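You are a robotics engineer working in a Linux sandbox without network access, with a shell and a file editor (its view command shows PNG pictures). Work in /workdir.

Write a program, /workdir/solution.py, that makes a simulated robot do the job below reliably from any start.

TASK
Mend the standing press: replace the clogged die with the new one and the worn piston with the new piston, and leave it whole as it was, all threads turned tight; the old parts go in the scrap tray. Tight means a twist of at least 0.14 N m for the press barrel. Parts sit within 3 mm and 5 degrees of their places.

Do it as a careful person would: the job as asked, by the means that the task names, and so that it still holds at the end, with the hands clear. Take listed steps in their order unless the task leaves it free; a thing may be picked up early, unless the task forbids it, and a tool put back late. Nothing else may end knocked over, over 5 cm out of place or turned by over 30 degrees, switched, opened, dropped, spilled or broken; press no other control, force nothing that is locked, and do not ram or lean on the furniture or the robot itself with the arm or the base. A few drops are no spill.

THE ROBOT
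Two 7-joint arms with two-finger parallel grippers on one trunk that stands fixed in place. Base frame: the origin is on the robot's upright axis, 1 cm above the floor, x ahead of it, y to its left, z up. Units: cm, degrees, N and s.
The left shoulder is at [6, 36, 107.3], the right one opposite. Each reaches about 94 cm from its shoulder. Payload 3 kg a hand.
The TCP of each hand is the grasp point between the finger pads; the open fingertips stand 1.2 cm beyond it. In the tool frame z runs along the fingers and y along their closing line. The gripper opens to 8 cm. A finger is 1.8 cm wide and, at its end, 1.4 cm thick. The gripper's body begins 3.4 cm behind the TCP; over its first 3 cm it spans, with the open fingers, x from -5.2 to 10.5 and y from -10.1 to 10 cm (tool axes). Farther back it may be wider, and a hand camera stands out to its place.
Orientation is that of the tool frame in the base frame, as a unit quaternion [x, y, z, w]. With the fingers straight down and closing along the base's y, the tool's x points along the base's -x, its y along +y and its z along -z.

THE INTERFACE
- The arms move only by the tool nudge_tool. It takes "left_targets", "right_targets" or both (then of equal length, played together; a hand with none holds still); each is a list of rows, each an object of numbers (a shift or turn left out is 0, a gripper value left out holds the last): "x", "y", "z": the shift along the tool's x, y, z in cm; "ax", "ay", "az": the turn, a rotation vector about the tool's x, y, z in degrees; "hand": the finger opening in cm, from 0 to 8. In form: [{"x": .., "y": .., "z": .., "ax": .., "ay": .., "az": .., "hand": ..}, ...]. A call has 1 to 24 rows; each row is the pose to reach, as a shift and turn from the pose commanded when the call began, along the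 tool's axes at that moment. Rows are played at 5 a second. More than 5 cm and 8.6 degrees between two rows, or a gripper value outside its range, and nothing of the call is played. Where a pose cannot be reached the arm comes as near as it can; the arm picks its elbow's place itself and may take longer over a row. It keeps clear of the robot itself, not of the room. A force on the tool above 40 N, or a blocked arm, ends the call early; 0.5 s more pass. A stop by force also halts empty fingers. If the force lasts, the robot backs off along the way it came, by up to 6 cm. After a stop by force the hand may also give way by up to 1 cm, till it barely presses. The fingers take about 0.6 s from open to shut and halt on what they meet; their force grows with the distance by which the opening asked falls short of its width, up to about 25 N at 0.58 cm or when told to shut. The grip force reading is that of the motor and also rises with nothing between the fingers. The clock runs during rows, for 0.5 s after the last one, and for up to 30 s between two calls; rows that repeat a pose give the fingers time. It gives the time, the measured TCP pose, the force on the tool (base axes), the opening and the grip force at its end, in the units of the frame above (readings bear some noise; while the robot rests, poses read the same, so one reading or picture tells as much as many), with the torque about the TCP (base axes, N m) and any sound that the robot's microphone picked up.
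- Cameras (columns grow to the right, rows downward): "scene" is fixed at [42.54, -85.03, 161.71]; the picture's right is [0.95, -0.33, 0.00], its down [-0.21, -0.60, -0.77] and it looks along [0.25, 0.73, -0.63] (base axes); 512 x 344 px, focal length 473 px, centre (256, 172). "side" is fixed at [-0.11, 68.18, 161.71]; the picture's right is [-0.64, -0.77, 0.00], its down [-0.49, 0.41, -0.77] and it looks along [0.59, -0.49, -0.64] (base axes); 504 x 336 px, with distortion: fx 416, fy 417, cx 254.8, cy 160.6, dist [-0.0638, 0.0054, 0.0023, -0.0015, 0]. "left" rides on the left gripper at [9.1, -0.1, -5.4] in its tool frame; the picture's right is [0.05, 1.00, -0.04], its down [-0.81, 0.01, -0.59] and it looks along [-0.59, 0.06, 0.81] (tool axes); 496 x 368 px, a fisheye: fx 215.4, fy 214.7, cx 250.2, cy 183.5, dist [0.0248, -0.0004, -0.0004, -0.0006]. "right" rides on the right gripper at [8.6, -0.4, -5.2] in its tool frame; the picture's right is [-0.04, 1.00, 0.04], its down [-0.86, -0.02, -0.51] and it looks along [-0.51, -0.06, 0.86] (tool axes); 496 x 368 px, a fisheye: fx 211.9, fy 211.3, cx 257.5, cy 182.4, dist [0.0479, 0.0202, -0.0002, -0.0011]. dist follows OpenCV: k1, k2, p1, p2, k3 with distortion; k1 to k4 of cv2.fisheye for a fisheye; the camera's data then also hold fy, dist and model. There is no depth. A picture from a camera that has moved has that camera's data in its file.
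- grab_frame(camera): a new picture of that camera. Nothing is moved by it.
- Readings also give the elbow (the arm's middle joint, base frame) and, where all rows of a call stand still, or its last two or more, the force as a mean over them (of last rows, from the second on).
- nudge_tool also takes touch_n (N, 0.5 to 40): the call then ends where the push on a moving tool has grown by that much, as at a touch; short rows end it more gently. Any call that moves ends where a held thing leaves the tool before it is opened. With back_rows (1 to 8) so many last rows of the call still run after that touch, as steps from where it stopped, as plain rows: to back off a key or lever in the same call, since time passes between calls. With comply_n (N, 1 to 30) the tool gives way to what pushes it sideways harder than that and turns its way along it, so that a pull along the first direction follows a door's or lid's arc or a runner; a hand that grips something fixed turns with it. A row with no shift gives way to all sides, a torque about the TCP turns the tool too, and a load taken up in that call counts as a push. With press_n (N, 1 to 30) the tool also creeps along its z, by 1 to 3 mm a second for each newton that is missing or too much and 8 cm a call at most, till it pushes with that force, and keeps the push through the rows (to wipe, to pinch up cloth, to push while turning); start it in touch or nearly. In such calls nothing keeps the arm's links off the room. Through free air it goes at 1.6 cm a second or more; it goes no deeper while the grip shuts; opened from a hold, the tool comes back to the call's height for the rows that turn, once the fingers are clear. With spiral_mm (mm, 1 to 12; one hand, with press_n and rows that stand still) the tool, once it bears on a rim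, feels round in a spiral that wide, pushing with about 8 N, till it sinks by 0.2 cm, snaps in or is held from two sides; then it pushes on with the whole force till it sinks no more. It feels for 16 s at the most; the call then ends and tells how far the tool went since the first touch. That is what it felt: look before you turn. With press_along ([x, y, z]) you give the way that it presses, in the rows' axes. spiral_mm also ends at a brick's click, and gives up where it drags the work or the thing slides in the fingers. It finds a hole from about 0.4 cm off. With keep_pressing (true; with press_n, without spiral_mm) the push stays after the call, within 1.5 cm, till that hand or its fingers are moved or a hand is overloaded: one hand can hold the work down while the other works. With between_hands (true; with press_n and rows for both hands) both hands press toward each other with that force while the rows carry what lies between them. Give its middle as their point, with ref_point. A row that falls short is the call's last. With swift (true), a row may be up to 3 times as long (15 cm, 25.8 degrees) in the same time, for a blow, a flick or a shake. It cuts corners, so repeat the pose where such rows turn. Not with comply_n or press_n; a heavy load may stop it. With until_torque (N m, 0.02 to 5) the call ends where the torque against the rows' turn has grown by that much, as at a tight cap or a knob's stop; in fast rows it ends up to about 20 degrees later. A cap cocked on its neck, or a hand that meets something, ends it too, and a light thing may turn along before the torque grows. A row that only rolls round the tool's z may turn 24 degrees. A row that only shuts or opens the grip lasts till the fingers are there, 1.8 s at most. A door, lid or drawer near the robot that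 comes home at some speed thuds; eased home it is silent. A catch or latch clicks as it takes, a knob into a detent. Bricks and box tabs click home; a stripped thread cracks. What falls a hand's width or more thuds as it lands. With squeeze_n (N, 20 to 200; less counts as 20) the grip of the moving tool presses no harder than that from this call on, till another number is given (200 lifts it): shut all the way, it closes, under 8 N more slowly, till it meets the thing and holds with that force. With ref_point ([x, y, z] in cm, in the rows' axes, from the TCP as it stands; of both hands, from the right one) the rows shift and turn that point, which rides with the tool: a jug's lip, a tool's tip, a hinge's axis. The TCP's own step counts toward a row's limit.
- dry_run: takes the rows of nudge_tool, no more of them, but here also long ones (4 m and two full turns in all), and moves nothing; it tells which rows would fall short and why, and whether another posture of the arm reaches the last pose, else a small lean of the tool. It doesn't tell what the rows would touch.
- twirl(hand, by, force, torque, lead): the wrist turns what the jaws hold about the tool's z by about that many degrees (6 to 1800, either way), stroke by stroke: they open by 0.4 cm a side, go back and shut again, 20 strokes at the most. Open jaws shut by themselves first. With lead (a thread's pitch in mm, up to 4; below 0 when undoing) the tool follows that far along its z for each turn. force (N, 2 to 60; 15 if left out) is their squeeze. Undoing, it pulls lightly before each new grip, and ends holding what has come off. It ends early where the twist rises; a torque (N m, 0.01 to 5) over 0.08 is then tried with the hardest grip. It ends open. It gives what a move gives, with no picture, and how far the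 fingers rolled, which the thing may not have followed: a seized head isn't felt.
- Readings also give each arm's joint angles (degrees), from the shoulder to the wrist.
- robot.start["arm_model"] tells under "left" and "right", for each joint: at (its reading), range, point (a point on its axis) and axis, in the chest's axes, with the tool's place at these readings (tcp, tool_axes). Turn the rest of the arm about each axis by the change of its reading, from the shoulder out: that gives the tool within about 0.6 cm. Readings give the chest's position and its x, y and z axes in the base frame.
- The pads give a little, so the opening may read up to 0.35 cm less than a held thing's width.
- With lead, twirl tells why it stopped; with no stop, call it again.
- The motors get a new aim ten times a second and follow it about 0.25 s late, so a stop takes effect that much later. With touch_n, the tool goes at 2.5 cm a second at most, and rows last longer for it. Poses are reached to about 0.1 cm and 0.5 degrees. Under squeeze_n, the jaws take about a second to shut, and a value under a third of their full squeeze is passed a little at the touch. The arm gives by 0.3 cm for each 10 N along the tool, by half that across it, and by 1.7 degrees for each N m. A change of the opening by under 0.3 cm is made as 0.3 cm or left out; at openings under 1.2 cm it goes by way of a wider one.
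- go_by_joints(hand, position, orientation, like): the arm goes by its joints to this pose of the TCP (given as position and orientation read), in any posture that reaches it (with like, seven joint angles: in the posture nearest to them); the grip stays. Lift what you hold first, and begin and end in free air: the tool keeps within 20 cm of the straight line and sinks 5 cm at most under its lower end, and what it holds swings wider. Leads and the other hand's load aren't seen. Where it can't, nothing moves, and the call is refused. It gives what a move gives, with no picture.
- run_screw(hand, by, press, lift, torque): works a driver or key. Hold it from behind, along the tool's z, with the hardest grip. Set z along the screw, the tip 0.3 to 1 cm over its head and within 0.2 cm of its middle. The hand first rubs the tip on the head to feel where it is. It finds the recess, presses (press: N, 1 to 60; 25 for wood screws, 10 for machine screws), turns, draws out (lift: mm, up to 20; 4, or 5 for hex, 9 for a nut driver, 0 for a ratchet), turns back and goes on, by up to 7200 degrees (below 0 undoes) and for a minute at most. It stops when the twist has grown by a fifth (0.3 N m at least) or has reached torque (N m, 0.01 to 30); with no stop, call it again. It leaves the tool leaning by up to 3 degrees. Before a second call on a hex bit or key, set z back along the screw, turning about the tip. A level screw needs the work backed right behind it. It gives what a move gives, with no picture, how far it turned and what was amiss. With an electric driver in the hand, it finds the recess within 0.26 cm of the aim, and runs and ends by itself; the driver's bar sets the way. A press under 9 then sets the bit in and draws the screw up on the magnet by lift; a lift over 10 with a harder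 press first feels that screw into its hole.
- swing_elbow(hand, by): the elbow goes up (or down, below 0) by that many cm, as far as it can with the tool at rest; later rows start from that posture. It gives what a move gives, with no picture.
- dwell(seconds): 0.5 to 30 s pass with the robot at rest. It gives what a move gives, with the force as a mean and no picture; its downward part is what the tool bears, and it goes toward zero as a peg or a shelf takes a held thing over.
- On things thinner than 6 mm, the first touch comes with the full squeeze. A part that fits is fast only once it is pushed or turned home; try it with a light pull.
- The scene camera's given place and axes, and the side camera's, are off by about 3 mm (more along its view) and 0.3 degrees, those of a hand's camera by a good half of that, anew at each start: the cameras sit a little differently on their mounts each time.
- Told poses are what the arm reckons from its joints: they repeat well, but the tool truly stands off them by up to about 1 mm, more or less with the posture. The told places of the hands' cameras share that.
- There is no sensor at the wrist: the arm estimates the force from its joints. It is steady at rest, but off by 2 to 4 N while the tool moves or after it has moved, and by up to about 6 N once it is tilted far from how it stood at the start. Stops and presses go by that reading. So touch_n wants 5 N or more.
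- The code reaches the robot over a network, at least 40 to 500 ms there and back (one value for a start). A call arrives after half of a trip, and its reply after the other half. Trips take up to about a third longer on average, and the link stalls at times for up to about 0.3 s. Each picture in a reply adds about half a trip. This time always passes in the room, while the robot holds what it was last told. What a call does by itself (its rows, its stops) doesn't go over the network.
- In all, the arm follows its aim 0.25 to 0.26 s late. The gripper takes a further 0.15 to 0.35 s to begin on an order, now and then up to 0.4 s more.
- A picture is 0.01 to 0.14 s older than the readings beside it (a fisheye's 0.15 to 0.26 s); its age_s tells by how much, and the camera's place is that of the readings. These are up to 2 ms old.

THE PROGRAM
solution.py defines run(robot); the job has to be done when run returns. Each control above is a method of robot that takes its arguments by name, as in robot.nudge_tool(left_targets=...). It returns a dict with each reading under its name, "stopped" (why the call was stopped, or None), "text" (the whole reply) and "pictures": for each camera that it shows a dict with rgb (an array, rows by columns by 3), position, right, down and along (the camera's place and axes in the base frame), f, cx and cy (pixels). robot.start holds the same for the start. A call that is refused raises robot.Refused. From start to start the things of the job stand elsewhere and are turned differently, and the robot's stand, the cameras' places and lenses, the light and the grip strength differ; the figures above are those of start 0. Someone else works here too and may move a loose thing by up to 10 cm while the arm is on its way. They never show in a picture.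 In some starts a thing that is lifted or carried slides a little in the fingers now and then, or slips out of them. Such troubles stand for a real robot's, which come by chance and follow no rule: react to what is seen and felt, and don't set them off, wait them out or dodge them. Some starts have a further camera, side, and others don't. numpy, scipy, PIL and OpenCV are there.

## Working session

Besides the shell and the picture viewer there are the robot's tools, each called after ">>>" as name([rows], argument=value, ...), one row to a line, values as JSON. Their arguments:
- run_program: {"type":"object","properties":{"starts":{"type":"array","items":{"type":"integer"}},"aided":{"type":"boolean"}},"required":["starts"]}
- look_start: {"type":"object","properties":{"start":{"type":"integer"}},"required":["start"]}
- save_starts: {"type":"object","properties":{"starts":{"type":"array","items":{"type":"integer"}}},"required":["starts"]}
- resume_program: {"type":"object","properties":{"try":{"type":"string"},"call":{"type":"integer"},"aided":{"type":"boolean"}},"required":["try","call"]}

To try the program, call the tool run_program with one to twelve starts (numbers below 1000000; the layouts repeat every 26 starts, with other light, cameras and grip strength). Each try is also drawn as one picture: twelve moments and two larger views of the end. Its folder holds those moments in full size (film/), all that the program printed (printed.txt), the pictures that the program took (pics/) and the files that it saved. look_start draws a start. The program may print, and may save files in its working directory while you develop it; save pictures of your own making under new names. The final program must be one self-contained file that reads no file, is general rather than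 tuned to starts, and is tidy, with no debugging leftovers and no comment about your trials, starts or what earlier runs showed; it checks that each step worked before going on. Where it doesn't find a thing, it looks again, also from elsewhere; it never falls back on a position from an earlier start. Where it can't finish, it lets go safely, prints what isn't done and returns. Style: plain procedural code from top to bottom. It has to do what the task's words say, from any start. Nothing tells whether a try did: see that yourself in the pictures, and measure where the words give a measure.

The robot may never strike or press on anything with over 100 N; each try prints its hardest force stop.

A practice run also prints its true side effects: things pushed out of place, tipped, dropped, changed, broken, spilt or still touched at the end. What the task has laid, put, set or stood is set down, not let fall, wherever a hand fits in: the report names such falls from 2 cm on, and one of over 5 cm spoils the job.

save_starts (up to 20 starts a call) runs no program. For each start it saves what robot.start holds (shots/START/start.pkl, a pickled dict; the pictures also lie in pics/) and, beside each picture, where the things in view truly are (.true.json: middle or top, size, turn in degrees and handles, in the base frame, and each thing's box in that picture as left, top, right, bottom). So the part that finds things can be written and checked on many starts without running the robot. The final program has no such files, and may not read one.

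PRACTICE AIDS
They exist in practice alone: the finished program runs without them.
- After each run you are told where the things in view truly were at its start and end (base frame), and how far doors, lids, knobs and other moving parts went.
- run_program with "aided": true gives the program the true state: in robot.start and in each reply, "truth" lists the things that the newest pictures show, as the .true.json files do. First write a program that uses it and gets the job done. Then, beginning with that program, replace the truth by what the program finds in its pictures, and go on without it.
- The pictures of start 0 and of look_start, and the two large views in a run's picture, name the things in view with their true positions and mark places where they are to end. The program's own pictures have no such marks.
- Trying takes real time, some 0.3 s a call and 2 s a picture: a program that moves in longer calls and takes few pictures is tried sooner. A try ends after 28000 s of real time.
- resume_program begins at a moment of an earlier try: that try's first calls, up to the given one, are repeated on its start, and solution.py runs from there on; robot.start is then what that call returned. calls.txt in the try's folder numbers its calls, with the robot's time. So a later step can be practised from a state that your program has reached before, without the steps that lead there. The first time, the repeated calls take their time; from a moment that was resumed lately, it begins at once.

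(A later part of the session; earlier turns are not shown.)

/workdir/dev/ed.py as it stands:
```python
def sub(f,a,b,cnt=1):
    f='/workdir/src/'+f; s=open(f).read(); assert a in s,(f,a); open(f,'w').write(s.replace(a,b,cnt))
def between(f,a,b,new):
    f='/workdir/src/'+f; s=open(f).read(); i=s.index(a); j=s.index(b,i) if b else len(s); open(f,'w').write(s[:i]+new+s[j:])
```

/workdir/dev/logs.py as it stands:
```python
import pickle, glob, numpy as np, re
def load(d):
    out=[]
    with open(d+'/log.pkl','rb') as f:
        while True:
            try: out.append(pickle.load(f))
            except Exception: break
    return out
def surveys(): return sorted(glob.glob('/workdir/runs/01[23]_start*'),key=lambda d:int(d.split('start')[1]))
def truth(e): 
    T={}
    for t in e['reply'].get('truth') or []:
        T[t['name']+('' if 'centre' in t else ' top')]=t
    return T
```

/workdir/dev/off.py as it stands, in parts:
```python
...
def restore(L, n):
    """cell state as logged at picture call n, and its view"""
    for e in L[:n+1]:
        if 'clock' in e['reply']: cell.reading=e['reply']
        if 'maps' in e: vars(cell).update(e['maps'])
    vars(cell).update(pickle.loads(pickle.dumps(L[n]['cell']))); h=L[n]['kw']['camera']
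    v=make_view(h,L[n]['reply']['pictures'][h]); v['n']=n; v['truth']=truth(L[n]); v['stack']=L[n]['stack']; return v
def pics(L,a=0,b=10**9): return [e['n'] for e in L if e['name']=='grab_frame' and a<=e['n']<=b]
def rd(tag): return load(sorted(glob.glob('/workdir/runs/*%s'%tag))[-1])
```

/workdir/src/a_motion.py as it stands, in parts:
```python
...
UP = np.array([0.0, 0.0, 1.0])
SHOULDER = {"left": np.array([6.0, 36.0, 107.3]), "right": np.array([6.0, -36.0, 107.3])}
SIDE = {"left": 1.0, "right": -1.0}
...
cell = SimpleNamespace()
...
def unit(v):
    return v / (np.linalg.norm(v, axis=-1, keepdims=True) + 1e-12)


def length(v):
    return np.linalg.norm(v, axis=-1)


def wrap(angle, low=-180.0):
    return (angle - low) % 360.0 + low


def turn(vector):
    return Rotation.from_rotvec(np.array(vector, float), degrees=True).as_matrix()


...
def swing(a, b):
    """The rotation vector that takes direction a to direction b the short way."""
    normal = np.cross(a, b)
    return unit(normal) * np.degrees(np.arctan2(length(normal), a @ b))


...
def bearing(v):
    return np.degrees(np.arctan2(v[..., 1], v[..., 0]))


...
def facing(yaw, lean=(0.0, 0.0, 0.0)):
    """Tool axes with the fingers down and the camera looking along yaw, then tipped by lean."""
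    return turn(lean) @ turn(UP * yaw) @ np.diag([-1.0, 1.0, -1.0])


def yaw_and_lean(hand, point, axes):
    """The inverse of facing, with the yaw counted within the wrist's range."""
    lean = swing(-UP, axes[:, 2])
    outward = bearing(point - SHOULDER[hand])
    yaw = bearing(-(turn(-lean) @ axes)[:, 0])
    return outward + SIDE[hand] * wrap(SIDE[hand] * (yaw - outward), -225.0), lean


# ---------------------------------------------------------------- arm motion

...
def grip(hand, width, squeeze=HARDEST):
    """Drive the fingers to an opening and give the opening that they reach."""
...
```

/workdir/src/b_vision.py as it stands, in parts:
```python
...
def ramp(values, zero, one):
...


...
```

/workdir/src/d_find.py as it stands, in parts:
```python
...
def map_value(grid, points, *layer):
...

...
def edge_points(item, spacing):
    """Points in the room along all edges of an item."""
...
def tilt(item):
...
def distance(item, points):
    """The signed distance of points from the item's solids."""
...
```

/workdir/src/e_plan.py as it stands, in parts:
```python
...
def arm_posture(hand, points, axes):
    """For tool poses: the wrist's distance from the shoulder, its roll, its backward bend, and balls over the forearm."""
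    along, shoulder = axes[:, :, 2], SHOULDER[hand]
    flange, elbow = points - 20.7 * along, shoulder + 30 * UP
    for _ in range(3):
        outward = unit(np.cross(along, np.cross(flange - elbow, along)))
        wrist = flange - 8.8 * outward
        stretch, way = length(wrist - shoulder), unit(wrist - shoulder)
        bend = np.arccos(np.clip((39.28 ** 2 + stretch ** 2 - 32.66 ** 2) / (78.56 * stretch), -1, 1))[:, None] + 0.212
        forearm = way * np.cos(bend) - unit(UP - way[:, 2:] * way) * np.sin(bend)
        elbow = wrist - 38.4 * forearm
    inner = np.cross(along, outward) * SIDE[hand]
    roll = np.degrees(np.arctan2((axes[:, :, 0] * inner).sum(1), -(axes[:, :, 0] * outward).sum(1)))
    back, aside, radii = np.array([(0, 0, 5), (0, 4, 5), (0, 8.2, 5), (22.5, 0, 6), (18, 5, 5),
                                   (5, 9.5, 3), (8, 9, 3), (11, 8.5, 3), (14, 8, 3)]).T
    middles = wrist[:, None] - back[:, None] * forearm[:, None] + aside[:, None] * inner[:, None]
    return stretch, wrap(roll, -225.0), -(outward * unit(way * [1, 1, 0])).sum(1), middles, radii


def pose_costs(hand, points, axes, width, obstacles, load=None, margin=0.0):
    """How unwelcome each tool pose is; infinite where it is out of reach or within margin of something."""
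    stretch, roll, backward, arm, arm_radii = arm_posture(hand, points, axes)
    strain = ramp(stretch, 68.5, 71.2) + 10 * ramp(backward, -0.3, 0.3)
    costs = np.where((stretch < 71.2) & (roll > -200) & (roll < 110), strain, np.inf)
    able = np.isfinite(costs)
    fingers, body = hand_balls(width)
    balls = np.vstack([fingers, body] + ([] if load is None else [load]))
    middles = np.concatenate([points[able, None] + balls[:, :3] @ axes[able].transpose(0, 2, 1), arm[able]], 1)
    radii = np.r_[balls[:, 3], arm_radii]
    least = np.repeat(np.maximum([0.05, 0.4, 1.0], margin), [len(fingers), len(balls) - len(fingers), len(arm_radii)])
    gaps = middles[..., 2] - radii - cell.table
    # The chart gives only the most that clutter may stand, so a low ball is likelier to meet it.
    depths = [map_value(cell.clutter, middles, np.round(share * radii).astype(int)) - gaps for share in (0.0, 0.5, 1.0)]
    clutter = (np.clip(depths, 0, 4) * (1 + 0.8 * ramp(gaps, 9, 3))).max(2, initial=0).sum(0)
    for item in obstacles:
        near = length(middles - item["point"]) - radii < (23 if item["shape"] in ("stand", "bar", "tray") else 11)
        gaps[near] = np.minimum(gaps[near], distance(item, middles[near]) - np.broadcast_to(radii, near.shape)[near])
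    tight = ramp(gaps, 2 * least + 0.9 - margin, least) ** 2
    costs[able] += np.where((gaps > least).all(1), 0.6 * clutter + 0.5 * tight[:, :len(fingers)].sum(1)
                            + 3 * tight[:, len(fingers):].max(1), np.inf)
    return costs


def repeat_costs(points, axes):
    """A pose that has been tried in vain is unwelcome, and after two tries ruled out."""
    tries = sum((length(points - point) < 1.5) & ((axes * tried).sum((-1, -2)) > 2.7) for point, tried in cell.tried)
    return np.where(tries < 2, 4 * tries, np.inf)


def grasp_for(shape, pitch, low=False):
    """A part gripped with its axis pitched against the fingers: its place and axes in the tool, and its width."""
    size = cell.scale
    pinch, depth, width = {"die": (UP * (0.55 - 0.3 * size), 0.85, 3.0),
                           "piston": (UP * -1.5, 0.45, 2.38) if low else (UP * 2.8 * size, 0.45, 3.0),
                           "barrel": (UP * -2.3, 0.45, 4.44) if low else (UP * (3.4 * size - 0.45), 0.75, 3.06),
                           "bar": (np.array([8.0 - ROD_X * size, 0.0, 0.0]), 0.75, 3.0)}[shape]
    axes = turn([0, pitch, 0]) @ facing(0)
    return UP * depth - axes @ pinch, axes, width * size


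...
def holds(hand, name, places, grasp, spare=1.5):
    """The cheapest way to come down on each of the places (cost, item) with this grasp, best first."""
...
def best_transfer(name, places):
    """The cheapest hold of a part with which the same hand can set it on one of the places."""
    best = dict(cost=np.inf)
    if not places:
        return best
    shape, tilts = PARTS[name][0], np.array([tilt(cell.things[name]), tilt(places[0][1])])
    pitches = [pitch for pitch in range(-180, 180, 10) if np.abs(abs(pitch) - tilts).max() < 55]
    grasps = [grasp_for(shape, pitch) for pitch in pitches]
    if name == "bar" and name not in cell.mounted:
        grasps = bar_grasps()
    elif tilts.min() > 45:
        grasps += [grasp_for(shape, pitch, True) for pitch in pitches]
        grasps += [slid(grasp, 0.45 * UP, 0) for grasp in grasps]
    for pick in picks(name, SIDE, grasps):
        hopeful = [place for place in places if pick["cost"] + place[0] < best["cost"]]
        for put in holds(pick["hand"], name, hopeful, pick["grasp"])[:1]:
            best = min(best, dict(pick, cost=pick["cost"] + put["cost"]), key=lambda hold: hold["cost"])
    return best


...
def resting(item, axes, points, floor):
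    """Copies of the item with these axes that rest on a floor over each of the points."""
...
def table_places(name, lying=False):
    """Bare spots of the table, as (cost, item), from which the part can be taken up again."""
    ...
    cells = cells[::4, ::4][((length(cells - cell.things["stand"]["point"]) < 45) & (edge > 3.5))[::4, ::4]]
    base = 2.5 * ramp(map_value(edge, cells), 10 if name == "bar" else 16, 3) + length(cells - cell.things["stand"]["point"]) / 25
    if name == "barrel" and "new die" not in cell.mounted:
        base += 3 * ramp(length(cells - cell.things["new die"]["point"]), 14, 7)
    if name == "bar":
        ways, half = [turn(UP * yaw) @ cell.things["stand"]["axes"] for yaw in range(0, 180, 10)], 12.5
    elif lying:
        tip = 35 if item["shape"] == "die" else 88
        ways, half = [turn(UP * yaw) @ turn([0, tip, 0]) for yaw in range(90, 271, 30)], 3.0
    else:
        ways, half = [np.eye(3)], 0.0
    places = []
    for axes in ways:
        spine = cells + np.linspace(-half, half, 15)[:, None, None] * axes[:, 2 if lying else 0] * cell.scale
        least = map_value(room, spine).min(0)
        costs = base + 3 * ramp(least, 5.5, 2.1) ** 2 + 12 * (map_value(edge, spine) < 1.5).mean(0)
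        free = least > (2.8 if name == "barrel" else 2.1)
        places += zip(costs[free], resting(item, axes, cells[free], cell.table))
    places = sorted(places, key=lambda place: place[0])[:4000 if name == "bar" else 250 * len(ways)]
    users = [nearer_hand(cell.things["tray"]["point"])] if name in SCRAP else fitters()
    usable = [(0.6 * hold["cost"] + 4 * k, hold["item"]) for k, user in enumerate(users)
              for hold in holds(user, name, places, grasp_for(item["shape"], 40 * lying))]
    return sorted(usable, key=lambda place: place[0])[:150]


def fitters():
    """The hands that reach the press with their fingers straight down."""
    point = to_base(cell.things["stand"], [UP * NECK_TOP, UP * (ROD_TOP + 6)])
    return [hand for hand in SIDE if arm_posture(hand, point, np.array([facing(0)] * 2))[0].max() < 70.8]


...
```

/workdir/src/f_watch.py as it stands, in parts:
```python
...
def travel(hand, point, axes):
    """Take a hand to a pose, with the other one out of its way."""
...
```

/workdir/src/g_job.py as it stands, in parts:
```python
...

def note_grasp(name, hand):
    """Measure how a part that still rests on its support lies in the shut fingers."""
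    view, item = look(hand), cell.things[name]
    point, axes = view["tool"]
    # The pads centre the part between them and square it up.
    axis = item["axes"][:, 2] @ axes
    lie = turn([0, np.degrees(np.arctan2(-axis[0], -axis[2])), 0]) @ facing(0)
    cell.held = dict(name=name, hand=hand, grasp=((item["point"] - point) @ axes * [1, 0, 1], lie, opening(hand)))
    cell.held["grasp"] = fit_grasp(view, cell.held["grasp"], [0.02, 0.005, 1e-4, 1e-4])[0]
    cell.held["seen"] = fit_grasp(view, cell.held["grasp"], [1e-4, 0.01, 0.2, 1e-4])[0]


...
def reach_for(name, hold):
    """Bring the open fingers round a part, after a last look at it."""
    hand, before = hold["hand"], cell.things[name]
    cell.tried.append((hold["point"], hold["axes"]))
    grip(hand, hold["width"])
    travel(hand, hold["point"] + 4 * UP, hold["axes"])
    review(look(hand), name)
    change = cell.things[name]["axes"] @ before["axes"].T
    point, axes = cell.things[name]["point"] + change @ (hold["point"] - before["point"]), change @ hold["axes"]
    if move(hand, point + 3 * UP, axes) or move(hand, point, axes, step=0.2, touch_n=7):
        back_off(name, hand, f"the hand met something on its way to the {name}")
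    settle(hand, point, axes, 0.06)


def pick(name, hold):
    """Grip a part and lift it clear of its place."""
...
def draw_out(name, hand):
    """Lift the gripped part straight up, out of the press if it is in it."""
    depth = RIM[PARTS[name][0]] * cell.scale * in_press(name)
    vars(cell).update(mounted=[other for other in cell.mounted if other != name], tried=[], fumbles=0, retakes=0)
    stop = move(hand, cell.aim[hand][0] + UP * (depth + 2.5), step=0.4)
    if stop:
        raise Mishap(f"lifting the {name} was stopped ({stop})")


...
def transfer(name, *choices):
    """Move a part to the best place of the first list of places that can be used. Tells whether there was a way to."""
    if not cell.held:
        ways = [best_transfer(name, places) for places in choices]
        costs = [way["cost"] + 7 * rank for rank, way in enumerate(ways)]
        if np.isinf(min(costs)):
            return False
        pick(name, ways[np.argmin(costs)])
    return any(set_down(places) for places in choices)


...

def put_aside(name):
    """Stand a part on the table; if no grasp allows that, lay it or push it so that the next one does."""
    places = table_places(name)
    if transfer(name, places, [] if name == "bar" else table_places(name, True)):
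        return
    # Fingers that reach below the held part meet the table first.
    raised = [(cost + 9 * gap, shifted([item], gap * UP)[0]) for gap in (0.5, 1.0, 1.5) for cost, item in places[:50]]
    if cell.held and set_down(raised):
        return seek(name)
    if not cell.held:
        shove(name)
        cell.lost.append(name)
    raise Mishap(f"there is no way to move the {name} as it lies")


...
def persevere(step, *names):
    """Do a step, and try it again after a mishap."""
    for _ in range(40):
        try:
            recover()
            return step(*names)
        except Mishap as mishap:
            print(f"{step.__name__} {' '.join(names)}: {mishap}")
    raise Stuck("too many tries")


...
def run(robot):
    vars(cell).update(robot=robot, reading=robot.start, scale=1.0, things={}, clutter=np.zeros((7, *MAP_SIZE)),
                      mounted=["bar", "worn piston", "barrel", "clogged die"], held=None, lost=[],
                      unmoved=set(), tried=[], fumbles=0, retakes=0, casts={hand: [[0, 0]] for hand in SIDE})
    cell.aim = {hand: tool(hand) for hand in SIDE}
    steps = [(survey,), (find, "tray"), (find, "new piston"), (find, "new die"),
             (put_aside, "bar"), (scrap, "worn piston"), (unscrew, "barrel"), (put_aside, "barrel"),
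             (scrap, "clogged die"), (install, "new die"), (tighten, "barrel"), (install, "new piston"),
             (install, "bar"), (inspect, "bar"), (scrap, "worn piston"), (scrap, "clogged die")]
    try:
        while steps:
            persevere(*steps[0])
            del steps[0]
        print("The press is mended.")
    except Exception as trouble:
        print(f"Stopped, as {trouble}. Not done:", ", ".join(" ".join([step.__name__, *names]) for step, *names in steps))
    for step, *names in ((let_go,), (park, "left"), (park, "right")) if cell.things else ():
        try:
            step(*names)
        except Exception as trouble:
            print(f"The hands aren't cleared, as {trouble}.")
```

View /workdir/v/a.png

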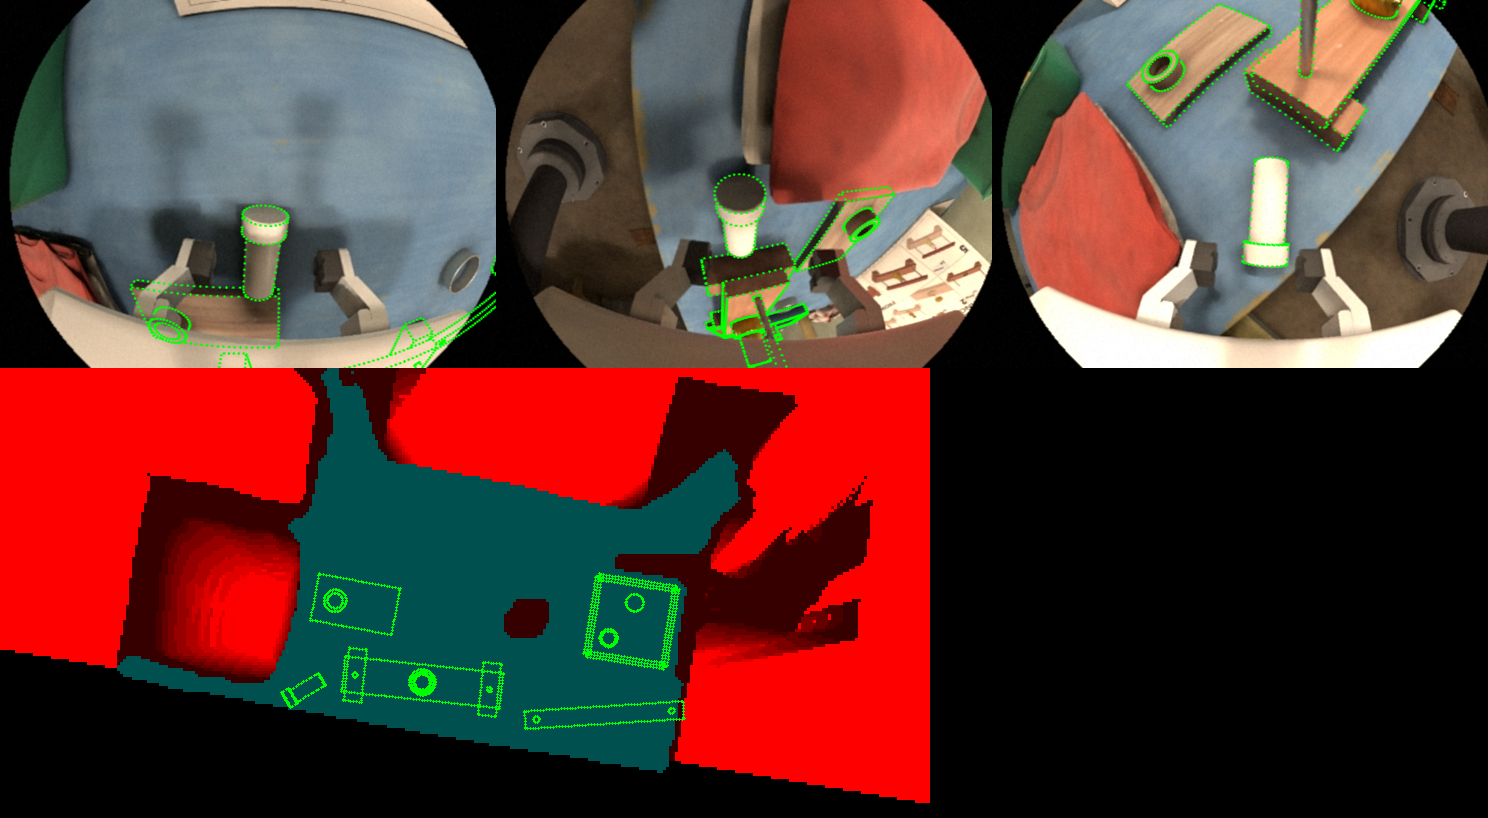

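```bash
cd /workdir && cat > /tmp/b.py <<'E'
exec(open('dev/off.py').read())
rows=pickle.load(open('/tmp/leans.pkl','rb')); out=[]; seen=set()
for d,n,h,p,A,q,oor in rows:
    if q[6]<-200 or q[6]>112 or q[5]<-30 or p[2]>84: continue
    key=(d,tuple((p[:2]/3).round()),tuple((A[:,2]*5).round()))
    if key in seen: continue
    seen.add(key)
    s,roll,b,mid,_=arm_posture(h,p[None],A[None]); wrist=mid[0,0]; fore=unit(mid[0,0]-mid[0,3]); along=A[:,2]; outward=unit(p-20.7*along-wrist)
    j6=np.degrees(np.arctan2(fore@outward,fore@along)); yaw,lean=yaw_and_lean(h,p,A)
    out.append((j6,q[5],b[0],wrap(roll[0]-q[6]),q[4],q[6],wrap(SIDE[h]*(yaw-bearing(p-SHOULDER[h]))-roll[0]),length(lean),q[0],q[2]))
out=np.array(out); print(len(out))
for r in out[np.argsort(-abs(out[:,3]))][:40]: print('j6 %4.0f/%4.0f back %5.2f rollerr %4.0f j5 %4.0f j7 %4.0f yaw-roll %4.0f lean %3.0f j1 %4.0f j3 %4.0f'%tuple(r))
E
python /tmp/b.py
```

```text
129
j6   -4/ -28 back  0.77 rollerr  118 j5  -47 j7 -121 yaw-roll -177 lean  40 j1   16 j3  -36
j6   25/  12 back -0.30 rollerr -102 j5  -66 j7 -199 yaw-roll   77 lean  37 j1  -40 j3   50
j6   25/  14 back -0.36 rollerr  -99 j5  -64 j7 -197 yaw-roll   73 lean  37 j1  -42 j3   54
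j6   22/  35 back  0.68 rollerr   71 j5 -154 j7  -71 yaw-roll -180 lean  47 j1  -70 j3   59
j6   23/  11 back -0.48 rollerr  -69 j5  -38 j7 -194 yaw-roll   63 lean  40 j1   -6 j3   46
j6   -5/   3 back  0.78 rollerr   63 j5 -129 j7  -64 yaw-roll -178 lean  39 j1  -30 j3   16
j6   37/  27 back -0.71 rollerr  -53 j5  -35 j7  -49 yaw-roll   51 lean  40 j1  -40 j3   58
j6   33/  18 back -0.64 rollerr  -42 j5  -10 j7  -59 yaw-roll   55 lean  40 j1  -47 j3   46
j6   48/  23 back -0.61 rollerr  -36 j5    5 j7  -91 yaw-roll   65 lean  50 j1  -38 j3   56
j6   11/  -8 back -0.09 rollerr  -35 j5   37 j7  -70 yaw-roll   85 lean  41 j1   -8 j3   35
j6   12/  21 back -0.96 rollerr  -34 j5  -52 j7  -54 yaw-roll   -1 lean  15 j1  -35 j3   25
j6   26/  17 back -0.70 rollerr  -33 j5   -2 j7  -72 yaw-roll   46 lean  30 j1  -15 j3   31
j6   39/  23 back -0.70 rollerr  -30 j5    7 j7  -79 yaw-roll   53 lean  40 j1  -35 j3   43
j6   39/  12 back -0.43 rollerr  -29 j5   26 j7   76 yaw-roll   76 lean  45 j1  -18 j3   49
j6   39/  23 back -0.70 rollerr  -28 j5    8 j7  -80 yaw-roll   52 lean  39 j1  -34 j3   42
j6   43/  30 back -0.78 rollerr  -27 j5   -1 j7  -74 yaw-roll   45 lean  40 j1  -12 j3   44
j6   29/  27 back -0.92 rollerr  -25 j5  -12 j7  -56 yaw-roll   24 lean  15 j1    4 j3   28
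j6   18/   3 back -0.36 rollerr   24 j5  -38 j7   65 yaw-roll  -69 lean  29 j1   40 j3  -32
j6   41/  40 back -0.94 rollerr   24 j5   18 j7   56 yaw-roll  -22 lean  20 j1   49 j3  -37
j6   48/  42 back -0.89 rollerr   22 j5    2 j7   78 yaw-roll  -31 lean  26 j1   29 j3  -35
j6   30/  53 back  0.31 rollerr   22 j5 -132 j7  -46 yaw-roll -126 lean  47 j1  -53 j3   53
j6   49/  43 back -0.90 rollerr   21 j5    1 j7   78 yaw-roll  -30 lean  26 j1   30 j3  -36
j6   21/  25 back -0.91 rollerr   21 j5   36 j7  -18 yaw-roll   -0 lean  24 j1   40 j3  -22
j6   61/  50 back -0.85 rollerr  -18 j5   12 j7 -108 yaw-roll   38 lean  40 j1  -29 j3   40
j6   34/  30 back -0.88 rollerr  -17 j5    7 j7  -61 yaw-roll   30 lean  22 j1   -7 j3   24
j6   72/  76 back -0.93 rollerr  -16 j5  -28 j7 -169 yaw-roll    3 lean  21 j1  -29 j3   36
j6   35/  50 back -0.91 rollerr   16 j5   61 j7   61 yaw-roll   28 lean  18 j1   46 j3  -37
j6   36/  51 back -0.91 rollerr   15 j5   62 j7   62 yaw-roll   27 lean  18 j1   43 j3  -37
j6   17/  19 back -0.91 rollerr   15 j5   25 j7  -14 yaw-roll    0 lean  24 j1   34 j3  -13
j6   66/  59 back -0.93 rollerr  -15 j5    5 j7  -97 yaw-roll   30 lean  40 j1  -12 j3   39
j6   36/  39 back -0.94 rollerr  -13 j5  -32 j7 -162 yaw-roll   -1 lean  20 j1    9 j3   24
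j6   34/  38 back -0.94 rollerr  -13 j5  -33 j7 -162 yaw-roll   -2 lean  20 j1   10 j3   23
j6   23/  25 back -0.86 rollerr   13 j5   24 j7   -9 yaw-roll   -2 lean  30 j1   32 j3  -16
j6   37/  41 back -0.94 rollerr  -13 j5  -33 j7 -162 yaw-roll   -2 lean  20 j1   10 j3   25
j6   56/  46 back -0.84 rollerr  -13 j5   24 j7  -66 yaw-roll   42 lean  40 j1  -24 j3   30
j6   26/  28 back -0.87 rollerr   13 j5   31 j7  -17 yaw-roll    2 lean  30 j1   28 j3  -18
j6   47/  45 back -0.95 rollerr   12 j5   -1 j7   76 yaw-roll  -19 lean  17 j1   15 j3  -21
j6   27/  35 back -0.90 rollerr   12 j5   50 j7   77 yaw-roll   27 lean  15 j1   38 j3  -23
j6   30/  24 back  0.50 rollerr  -12 j5 -147 j7   -4 yaw-roll -141 lean  45 j1   16 j3  -20
j6   79/  70 back -0.83 rollerr  -12 j5   18 j7 -122 yaw-roll   33 lean  50 j1  -15 j3   32
```

```bash
cd /workdir && cat > /tmp/b.py <<'E'
exec(open('dev/off.py').read())
rows=pickle.load(open('/tmp/leans.pkl','rb')); R=[]; seen=set()
for d,n,h,p,A,q,oor in rows:
    if q[6]<-190 or q[6]>105 or q[5]<-30 or p[2]>84 or abs(q[4])>110: continue
    key=(d,tuple((p[:2]/3).round()),tuple((A[:,2]*5).round()))
    if key in seen: continue
    seen.add(key); R.append((h,p,A,q))
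def post(hand,points,axes,k,it):
    along, shoulder = axes[:, :, 2], SHOULDER[hand]
    flange = points - 20.7 * along; up=unit(UP*(1-k)-k*along)
    hz=unit((points-shoulder)*[1,1,0]); outward=unit(np.cross(along,np.cross(hz,along)))
    for _ in range(it):
        wrist = flange - 8.8 * outward
        stretch, way = length(wrist - shoulder), unit(wrist - shoulder)
        bend = np.arccos(np.clip((39.28 ** 2 + stretch ** 2 - 32.66 ** 2) / (78.56 * stretch), -1, 1))[:, None] + 0.212
        forearm = way * np.cos(bend) - unit(up - (way*up).sum(1,keepdims=True) * way) * np.sin(bend)
        outward = unit(np.cross(along, np.cross(forearm*38.4+8.8*outward, along)))
    inner = np.cross(along, outward) * SIDE[hand]
    roll = np.degrees(np.arctan2((axes[:, :, 0] * inner).sum(1), -(axes[:, :, 0] * outward).sum(1)))
    return roll[0], np.degrees(np.arctan2(forearm[0]@outward[0],forearm[0]@along[0]))
for it in (2,4):
  for k in (0,.15,.3,.45,.6,.8):
    E=np.array([(wrap(post(h,p[None],A[None],k,it)[0]-q[6]),post(h,p[None],A[None],k,it)[1]-q[5],length(swing(-UP,A[:,2])),post(h,p[None],A[None],k,it)[1]) for h,p,A,q in R]); m=E[:,2]>30
    print(it,k,np.percentile(abs(E[m,0]),[50,75,90,100]).round(),np.percentile(abs(E[~m,0]),[50,75,90,100]).round(),np.percentile(abs(E[m,1]),[50,90,100]).round(),m.sum())
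E
python /tmp/b.py
```

```text
2 0 [  3.  13.  33. 118.] [ 8. 12. 19. 34.] [ 5. 15. 27.] 45
2 0.15 [  3.  13.  32. 119.] [ 8. 13. 18. 34.] [ 6. 17. 24.] 45
2 0.3 [  6.  12.  30. 119.] [ 9. 13. 19. 34.] [ 4. 17. 24.] 45
2 0.45 [  6.  12.  26. 119.] [ 9. 13. 18. 34.] [ 5. 18. 24.] 45
2 0.6 [ 10.  15.  20. 120.] [10. 13. 20. 35.] [ 6. 22. 29.] 45
2 0.8 [ 13.  21.  27. 121.] [10. 14. 24. 43.] [ 4. 25. 38.] 45
4 0 [  3.  13.  33. 117.] [ 7. 12. 20. 34.] [ 5. 15. 27.] 45
4 0.15 [  3.  13.  32. 117.] [ 8. 13. 18. 34.] [ 6. 17. 24.] 45
4 0.3 [  5.  12.  30. 117.] [ 9. 12. 19. 34.] [ 4. 17. 24.] 45
4 0.45 [  6.  12.  27. 118.] [ 9. 13. 19. 34.] [ 5. 18. 24.] 45
4 0.6 [ 10.  15.  21. 118.] [10. 13. 19. 34.] [ 5. 22. 28.] 45
4 0.8 [ 12.  20.  26. 119.] [10. 13. 23. 35.] [ 4. 25. 35.] 45
```

```bash
cd /workdir && python - <<'E'
exec(open('/workdir/dev/ed.py').read())
between('a_motion.py','def yaw_and_lean(','# ---------------------------------------------------------------- arm motion','''def wrist_yaw(hand, point, axes):
    """The tool's yaw against the way out from the shoulder, counted within the wrist's range."""
    across, along = axes[..., 0], axes[..., 2]
    yaw = bearing(-across - along * across[..., 2:] / (1 - along[..., 2:]))
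    return wrap(SIDE[hand] * (yaw - bearing(point - SHOULDER[hand])), -225.0)


def yaw_and_lean(hand, point, axes):
    """The inverse of facing."""
    return bearing(point - SHOULDER[hand]) + SIDE[hand] * wrist_yaw(hand, point, axes), swing(-UP, axes[:, 2])


''')
sub('e_plan.py',"""its roll, its backward bend, and balls""","""its roll and twist, and balls""")
sub('e_plan.py','''    return stretch, wrap(roll, -225.0), -(outward * unit(way * [1, 1, 0])).sum(1), middles, radii''',
'''    yaw = wrist_yaw(hand, points, axes)
    return stretch, yaw + wrap(roll - yaw), wrap(roll - yaw), middles, radii''')
sub('e_plan.py','''    stretch, roll, backward, arm, arm_radii = arm_posture(hand, points, axes)
    strain = ramp(stretch, 68.5, 71.2) + 10 * ramp(backward, -0.3, 0.3)
    costs = np.where((stretch < 71.2) & (roll > -200) & (roll < 110), strain, np.inf)
''','''    stretch, roll, twist, arm, arm_radii = arm_posture(hand, points, axes)
    strain = ramp(stretch, 68.5, 71.2) + 10 * ramp(np.abs(twist), 20, 110) ** 2
    strain += 6 * ramp(roll, -160, -200) * length(axes[:, :2, 2])
    costs = np.where((stretch < 71.2) & (roll > -200) & (roll < 110) & (roll - twist < 122), strain, np.inf)
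''')
sub('e_plan.py','''    tight = ramp(gaps, 2 * least + 0.9 - margin, least) ** 2
''','''    tight = ramp(gaps, 2 * least + 0.9 - margin, least) ** 2
    # The arm picks its own elbow, so the place of a twisted wrist is less sure.
    costs[able] += np.clip(np.abs(twist[able]) / 8 - gaps[:, len(balls):].min(1), 0, 6)
''')
between('e_plan.py','def repeat_costs(','def grasp_for','''def repeat_costs(points, axes):
    """A pose that has been tried in vain is unwelcome, as are those like it, and after two tries ruled out."""
    tries, alike = (sum((length(points - point) < reach) & ((axes * tried).sum((-1, -2)) > 2.7) for point, tried in cell.tried)
                    for reach in (1.5, 7.0))
    return np.where(tries < 2, 2 * (tries + alike), np.inf)


''')
sub('e_plan.py','for yaw in range(90, 271, 30)], 3.0','for yaw in range(0, 360, 20)], 3.0')
between('e_plan.py','''    usable = [(0.6 * hold["cost"]''','def fitters','''    # A lying part is best taken up aslant, to stand it up; failing that from above, to lay it anew.
    pitches = {40: 0, 90: 7 + 4 * cell.layings} if lying else {0: 0}
    usable = [(0.6 * (hold["cost"] + extra) + (1.5 if lying else 4) * k, hold["item"]) for k, user in enumerate(users)
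              for pitch, extra in pitches.items() for hold in holds(user, name, places, grasp_for(item["shape"], pitch))[:150]]
    return sorted(usable, key=lambda place: place[0])[:600 if lying else 150]


''')
sub('g_job.py','''    cell.tried.append((hold["point"], hold["axes"]))
    grip(hand, hold["width"])
    travel(hand, hold["point"] + 4 * UP, hold["axes"])
''','''    # A try that ends on the way there counts twice.
    cell.tried += [(hold["point"], hold["axes"])] * 2
    grip(hand, hold["width"])
    travel(hand, hold["point"] + 4 * UP, hold["axes"])
    cell.tried.pop()
''')
sub('g_job.py','''    note_grasp(name, hand)
    draw_out(name, hand)
''','''    cell.tried.pop()
    note_grasp(name, hand)
    draw_out(name, hand)
''')
sub('g_job.py','if other != name], tried=[], fumbles=0','if other != name], fumbles=0')
sub('g_job.py','''        costs = [way["cost"] + 7 * rank for rank, way in enumerate(ways)]
        if np.isinf(min(costs)):
            return False
        pick(name, ways[np.argmin(costs)])
''','''        costs = [way["cost"] + (5 + 2 * cell.layings) * rank for rank, way in enumerate(ways)]
        if np.isinf(min(costs)):
            return False
        pick(name, ways[np.argmin(costs)])
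        cell.layings += np.argmin(costs)
''')
sub('g_job.py','''    """Do a step, and try it again after a mishap."""
''','''    """Do a step, and try it again after a mishap."""
    vars(cell).update(tried=[], fumbles=0, layings=0)
''')
sub('g_job.py','unmoved=set(), tried=[], fumbles=0, retakes=0, casts','unmoved=set(), retakes=0, casts')
s=open('dev/off.py').read()
s=s.replace("""    vars(cell).update(pickle.loads(""","""    cell.layings=0; cell.unmoved=set(); vars(cell).update(pickle.loads(""")
open('dev/off.py','w').write(s)
E
cat > dev/t_up.py <<'E'
# plan sequence to stand a lying piston up:  tag[:seed] ...
exec(open('dev/off.py').read())
import time
def s(h):
    _,roll,tw,_,_=arm_posture(h['hand'],h['point'][None],h['axes'][None])
    return '%s%.0f,%.0f l%.0f r%.0f w%.0f c%.1f'%(h['hand'][0].upper(),*h['point'][:2],length(swing(-UP,h['axes'][:,2])),roll[0],tw[0],holds(h['hand'],name,[(0,h['item'])],h['grasp'],h['width']-h['grasp'][2])[0]['cost'])
name='new piston'
for a in sys.argv[2:]:
    tag,*seed=a.split(':'); L=rd(tag)
    for when in sys.argv[1]:
        P=pics(L)
        n=[n for n in P if L[n]['stack'][0]=='put_aside'][0] if when=='e' else [n for n in P if L[n]['stack'][0]=='tighten'][-1]
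        restore(L,n); cell.held=None; cell.tried=[]; t=time.time()
        if seed:
            rng=np.random.default_rng(int(seed[0])+int(tag[-3:])); p0=cell.things[name]['point']
            while True:
                it=resting(cell.things[name],turn(UP*rng.uniform(0,360))@turn([0,87,0]),[p0+np.r_[rng.uniform(-5,5,2),0]],cell.table)[0]; E=edge_points(it,.5)
                if min(distance(o,E).min() for k,o in cell.things.items() if k in('stand','block'))>1 and map_value(cell.clutter,E,1).max()==0: break
            cell.things[name]=it
        out=[]
        for k in range(4):
            ch=table_places(name),table_places(name,True); ways=[best_transfer(name,p) for p in ch]
            costs=[w['cost']+(5+2*cell.layings)*r for r,w in enumerate(ways)]
            if np.isinf(min(costs)): out.append('NO WAY'); break
            r=np.argmin(costs); w=ways[r]; cell.layings+=r; put=[h for p in ch for h in holds(w['hand'],name,p,w['grasp'])[:1]][0]
            out.append(s(w)+' > '+s(put)); cell.things[name]=put['item']
            if tilt(put['item'])<1: break
        print(tag[-3:],when,' | '.join(out),'%.0fs'%(time.time()-t),flush=True)
E
(python dev/t_up.py el 024_start225 024_start228 024_start230 > /tmp/f1.txt 2>&1 &); python dev/t_up.py el 025_start236 025_start238 > /tmp/f2.txt 2>&1; sleep 20; cat /tmp/f1.txt /tmp/f2.txt; grep -l "locate new piston.* t8" runs/02[345]*/out.txt
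```

```text
225 e L83,27 l4 r-68 w-3 c0.3 > L81,23 l2 r-112 w-2 c0.3 | L81,23 l2 r-112 w-2 c0.3 > L83,33 l2 r104 w2 c1.0 | L83,33 l38 r68 w-34 c2.6 > L84,30 l50 r-117 w-41 c3.9 8s
225 l L81,32 l4 r-71 w-4 c0.9 > L82,30 l2 r-77 w-2 c0.3 | L83,25 l2 r-74 w-2 c0.5 > L81,27 l2 r89 w2 c0.7 | L81,27 l38 r59 w-28 c3.0 > L80,20 l50 r-121 w-33 c3.7 7s
228 e L76,34 l7 r13 w-2 c0.4 > L58,13 l8 r-44 w12 c0.4 | L59,9 l48 r-28 w25 c2.4 > L78,32 l40 r-126 w-29 c2.1 7s
228 l L76,34 l7 r13 w-2 c0.4 > L63,-5 l8 r-74 w10 c0.5 | L60,-9 l48 r-48 w33 c2.7 > L78,32 l40 r-126 w-29 c2.1 5s
230 e L74,14 l4 r-152 w-2 c0.5 > L69,17 l2 r-46 w-2 c0.1 | L71,14 l2 r-43 w-2 c0.2 > L65,17 l2 r-182 w0 c0.7 | R65,17 l38 r-76 w42 c2.9 > R72,20 l50 r11 w11 c3.4 8s
230 l L74,14 l4 r28 w-2 c0.3 > L66,22 l2 r90 w-4 c0.4 | L65,17 l48 r-38 w44 c6.2 > L66,12 l40 r-142 w-24 c2.0 5s
236 e L79,42 l3 r-5 w-0 c0.1 > L78,29 l2 r88 w2 c0.4 | L79,29 l48 r52 w-33 c3.4 > L74,22 l40 r-133 w-25 c1.9 7s
236 l L79,42 l7 r-4 w1 c0.3 > L56,34 l8 r32 w-11 c0.5 | L56,34 l48 r18 w-24 c2.6 > L70,20 l40 r-136 w-30 c2.1 6s
238 e L86,19 l14 r-7 w-2 c3.2 > L65,-11 l12 r-112 w-10 c0.8 | L62,-14 l48 r-56 w42 c3.7 > L66,-14 l40 r-7 w-7 c1.6 5s
238 l L86,19 l14 r-7 w-2 c1.5 > L67,-7 l12 r-7 w-2 c0.5 | L67,-7 l2 r-5 w-0 c0.1 > L77,13 l2 r-44 w-1 c0.9 | L79,10 l2 r-41 w-1 c0.6 > L77,11 l2 r-142 w-1 c0.4 | L77,11 l2 r38 w-1 c0.3 > L77,11 l2 r38 w-1 c0.3 9s
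runs/023_start210/out.txt
runs/023_start212/out.txt
runs/023_start218/out.txt
runs/024_start225/out.txt
runs/024_start228/out.txt
runs/024_start230/out.txt
runs/025_start236/out.txt
runs/025_start238/out.txt
```

```bash
cd /workdir && python - <<'E'
exec(open('/workdir/dev/ed.py').read())
sub('e_plan.py','90: 7 + 4 * cell.layings','90: 13 + 5 * cell.layings')
sub('e_plan.py','''    usable = [(0.6 * (hold["cost"] + extra) + (1.5 if lying else 4) * k, hold["item"]) for k, user in enumerate(users)
              for pitch, extra in pitches.items() for hold in holds(user, name, places, grasp_for(item["shape"], pitch))[:150]]
    return sorted(usable, key=lambda place: place[0])[:600 if lying else 150]
''','''    usable = [(0.7 * (hold["cost"] + extra) + (2 if lying else 4) * k, hold["item"]) for k, user in enumerate(users)
              for pitch, extra in pitches.items() for hold in holds(user, name, places, grasp_for(item["shape"], pitch))[:200]]
    return sorted(usable, key=lambda place: place[0])[:600 if lying else 200]
''')
sub('g_job.py','(5 + 2 * cell.layings)','(4 + 4 * cell.layings)')
s=open('dev/t_up.py').read().replace("(5+2*cell.layings)","(4+4*cell.layings)").replace("out.append(s(w)+' > '+s(put))","out.append('[%.0f %.0f] '%tuple(costs)+s(w)+' > '+s(put))")
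open('dev/t_up.py','w').write(s)
E
(python dev/t_up.py l 024_start225 024_start228 024_start230 023_start210 > /tmp/f1.txt 2>&1 &); python dev/t_up.py l 025_start236 025_start238 023_start212 023_start218 > /tmp/f2.txt 2>&1; sleep 8; cat /tmp/f1.txt /tmp/f2.txt
```

```text
225 l [inf 12] L83,27 l4 r-68 w-3 c0.7 > L81,27 l2 r89 w2 c0.7 | [8 14] L81,27 l38 r59 w-28 c3.0 > L80,20 l50 r-121 w-33 c3.7 5s
228 l [inf 9] L76,34 l7 r13 w-2 c0.4 > L63,-5 l8 r-74 w10 c0.5 | [5 12] L60,-9 l48 r-48 w33 c2.7 > L78,32 l40 r-126 w-29 c2.1 6s
230 l [inf 11] L74,14 l4 r28 w-2 c0.3 > L66,22 l2 r90 w-4 c0.4 | [10 15] L65,17 l48 r-38 w44 c6.2 > L66,12 l40 r-142 w-24 c2.0 5s
210 l [inf 9] L79,42 l3 r-5 w-0 c0.1 > L80,43 l2 r97 w2 c0.4 | [6 13] L79,43 l48 r55 w-40 c3.5 > L70,20 l40 r-136 w-30 c2.1 6s
236 l [inf 10] L79,42 l7 r-4 w1 c0.3 > L56,34 l8 r32 w-11 c0.5 | [5 14] L56,34 l48 r18 w-24 c2.6 > L70,20 l40 r-136 w-30 c2.1 6s
238 l [inf 18] L86,19 l14 r-7 w-2 c1.5 > L67,-7 l12 r-7 w-2 c0.5 | [inf 23] L67,-7 l2 r-5 w-0 c0.1 > L77,13 l2 r-44 w-1 c0.9 | [inf 30] L79,10 l2 r-41 w-1 c0.6 > L77,11 l2 r-142 w-1 c0.4 | [inf 30] L77,11 l18 r-120 w20 c2.3 > L81,7 l18 r106 w-15 c2.1 9s
212 l [inf 12] L86,19 l13 r-7 w-2 c1.4 > L59,-11 l12 r-112 w-13 c0.8 | [7 13] L56,-14 l48 r-49 w45 c4.0 > L76,12 l40 r-124 w-23 c3.0 4s
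218 l [inf 9] L82,45 l3 r-7 w-0 c0.2 > L55,40 l2 r-70 w-6 c0.2 | [7 13] L56,39 l48 r-23 w41 c3.3 > L76,28 l40 r-134 w-20 c2.4 5s
```

```bash
cd /workdir && python - <<'E'
exec(open('/workdir/dev/ed.py').read())
sub('e_plan.py','{40: 0, 90: 13','{40: 0, 60: 2, 90: 13')
sub('e_plan.py','tilts).max() < 55]','tilts).max() < 62]')
E
sed -i "s/print(tag\[-3:\],when,' | '.join(out),/print(tag[-3:],len(out),' | '.join(out[-1:] if len(out)<4 and 'NO' not in out[-1] else out),/" dev/t_up.py
A=$(ls runs | grep "^02[345]" | grep -v "209\|024_start229" | sed 's/$/:1/'); (python dev/t_up.py l 025_start238 $(echo "$A" | head -16) > /tmp/f1.txt 2>&1 &); python dev/t_up.py l $(echo "$A" | tail -n +17) > /tmp/f2.txt 2>&1; sleep 8; cat /tmp/f1.txt /tmp/f2.txt
```

```text
238 3 [15 18] L81,11 l38 r77 w-42 c7.8 > L78,4 l50 r-116 w-39 c5.7 8s
208 3 [13 16] L66,34 l38 r-22 w16 c5.3 > L84,32 l50 r-117 w-40 c5.5 10s
210 3 [12 16] L74,24 l39 r26 w-20 c5.4 > L70,14 l50 r-135 w-34 c4.2 11s
211 4 [inf 9] L65,31 l3 r-78 w-6 c0.3 > L63,31 l2 r48 w3 c0.3 | [inf 12] L66,34 l2 r45 w3 c0.2 > L65,34 l2 r2 w0 c0.2 | [inf 16] L65,34 l2 r2 w0 c0.2 > L65,34 l2 r2 w0 c0.2 | [inf 20] L65,34 l2 r2 w0 c0.2 > L65,34 l2 r2 w0 c0.2 14s
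212 2 [7 13] L58,-11 l48 r-47 w31 c3.3 > L76,12 l40 r-124 w-23 c3.0 5s
213 3 [15 16] L81,12 l38 r-100 w62 c7.6 > L78,2 l50 r-114 w-39 c6.2 11s
214 2 [7 12] L60,-18 l48 r-59 w36 c4.2 > L68,14 l40 r-134 w-34 c2.3 7s
215 4 [17 10] L70,29 l17 r-108 w32 c1.1 > L71,20 l18 r10 w-3 c0.8 | [inf 12] L71,20 l2 r15 w1 c0.2 > L71,20 l2 r15 w1 c0.2 | [inf 16] L71,20 l2 r15 w1 c0.2 > L71,20 l2 r15 w1 c0.2 | [inf 20] L71,20 l2 r15 w1 c0.2 > L71,20 l2 r15 w1 c0.2 14s
216 2 [11 12] L59,38 l38 r-1 w1 c2.2 > L56,34 l50 r-161 w-23 c6.1 6s
217 1 NO WAY 2s
218 3 [13 16] L80,45 l38 r67 w-47 c7.0 > L76,32 l50 r-131 w-34 c3.3 8s
219 2 [9 13] L81,25 l38 r60 w-28 c2.8 > L80,18 l50 r-121 w-34 c5.4 5s
220 2 [10 12] L62,24 l39 r38 w-18 c4.0 > L74,16 l50 r-131 w-27 c3.9 7s
221 2 [8 12] L79,13 l38 r64 w-34 c2.6 > L80,10 l50 r-116 w-35 c4.3 6s
222 3 [14 16] L81,27 l38 r-63 w30 c8.4 > L72,18 l50 r-134 w-29 c4.4 12s
223 3 [11 16] L81,19 l48 r62 w-51 c7.6 > L80,18 l40 r-117 w-30 c2.2 11s
225 2 [8 12] L81,29 l38 r58 w-27 c3.1 > L80,20 l50 r-121 w-33 c3.7 6s
226 2 [9 12] L66,32 l38 r26 w-18 c2.4 > L74,16 l50 r-131 w-27 c5.6 7s
227 1 NO WAY 3s
228 2 [8 12] L63,-1 l38 r-33 w14 c3.0 > L80,30 l50 r-124 w-48 c4.5 6s
230 4 [11 9] L71,15 l7 r-18 w-3 c0.3 > L71,17 l8 r-149 w-5 c0.7 | [26 13] L71,17 l2 r38 w2 c0.2 > L69,16 l2 r-44 w-2 c0.1 | [20 17] L69,16 l2 r-44 w-2 c0.1 > L69,16 l2 r-44 w-2 c0.1 | [20 21] L70,15 l38 r-29 w13 c8.2 > L68,14 l50 r-135 w-75 c9.8 12s
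231 2 [5 11] L74,21 l38 r46 w-27 c1.9 > L70,14 l50 r-135 w-34 c2.9 7s
229 4 [inf 8] L83,37 l3 r-5 w-0 c0.2 > L81,37 l2 r-161 w-1 c0.4 | [16 12] L81,37 l2 r19 w-1 c0.2 > L81,39 l2 r17 w-1 c0.2 | [19 16] L81,39 l2 r17 w-1 c0.2 > L81,39 l2 r17 w-1 c0.2 | [19 20] L81,39 l39 r-92 w74 c11.5 > L60,6 l50 r-150 w-19 c4.0 12s
232 3 [13 16] L58,30 l38 r-17 w17 c3.7 > L54,26 l50 r-158 w-29 c7.6 11s
233 2 [10 13] L59,48 l38 r-7 w6 c4.2 > L80,48 l50 r-123 w-33 c4.0 6s
234 3 [12 16] L66,34 l38 r-22 w16 c4.9 > L84,32 l50 r-117 w-40 c5.6 10s
235 4 [inf 8] L81,30 l3 r86 w-3 c0.4 > L81,28 l2 r6 w-0 c0.1 | [25 12] L81,28 l2 r6 w-0 c0.1 > L81,28 l2 r6 w-0 c0.1 | [25 16] L81,28 l2 r6 w-0 c0.1 > L81,28 l2 r6 w-0 c0.1 | [25 20] L81,28 l2 r6 w-0 c0.1 > L81,28 l2 r6 w-0 c0.1 11s
236 3 [12 16] L74,24 l39 r26 w-20 c5.5 > L70,14 l50 r-135 w-34 c4.2 11s
237 4 [inf 12] L68,28 l13 r-16 w5 c2.1 > L60,34 l12 r-175 w3 c1.9 | [inf 12] L65,34 l2 r2 w0 c0.1 > L65,34 l2 r2 w0 c0.1 | [inf 16] L65,34 l2 r2 w0 c0.1 > L65,34 l2 r2 w0 c0.1 | [inf 20] L65,34 l2 r2 w0 c0.1 > L65,34 l2 r2 w0 c0.1 14s
238 3 [15 18] L81,11 l38 r77 w-42 c7.8 > L78,4 l50 r-116 w-39 c5.7 8s
239 3 [15 16] L81,12 l38 r-100 w62 c7.6 > L78,4 l50 r-116 w-39 c5.9 11s
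240 2 [11 12] L71,15 l48 r45 w-33 c7.8 > L68,14 l40 r-134 w-34 c2.3 7s
241 2 [10 12] L69,25 l38 r-7 w3 c3.8 > L64,20 l50 r-149 w-24 c4.6 7s
242 4 [inf 9] L63,34 l3 r-110 w-6 c1.0 > L62,38 l2 r-46 w-3 c0.1 | [inf 12] L62,38 l2 r-46 w-3 c0.1 > L62,38 l2 r-46 w-3 c0.1 | [inf 16] L62,38 l2 r-46 w-3 c0.1 > L62,38 l2 r-46 w-3 c0.1 | [inf 20] L62,38 l2 r-46 w-3 c0.1 > L62,38 l2 r-46 w-3 c0.1 12s
```

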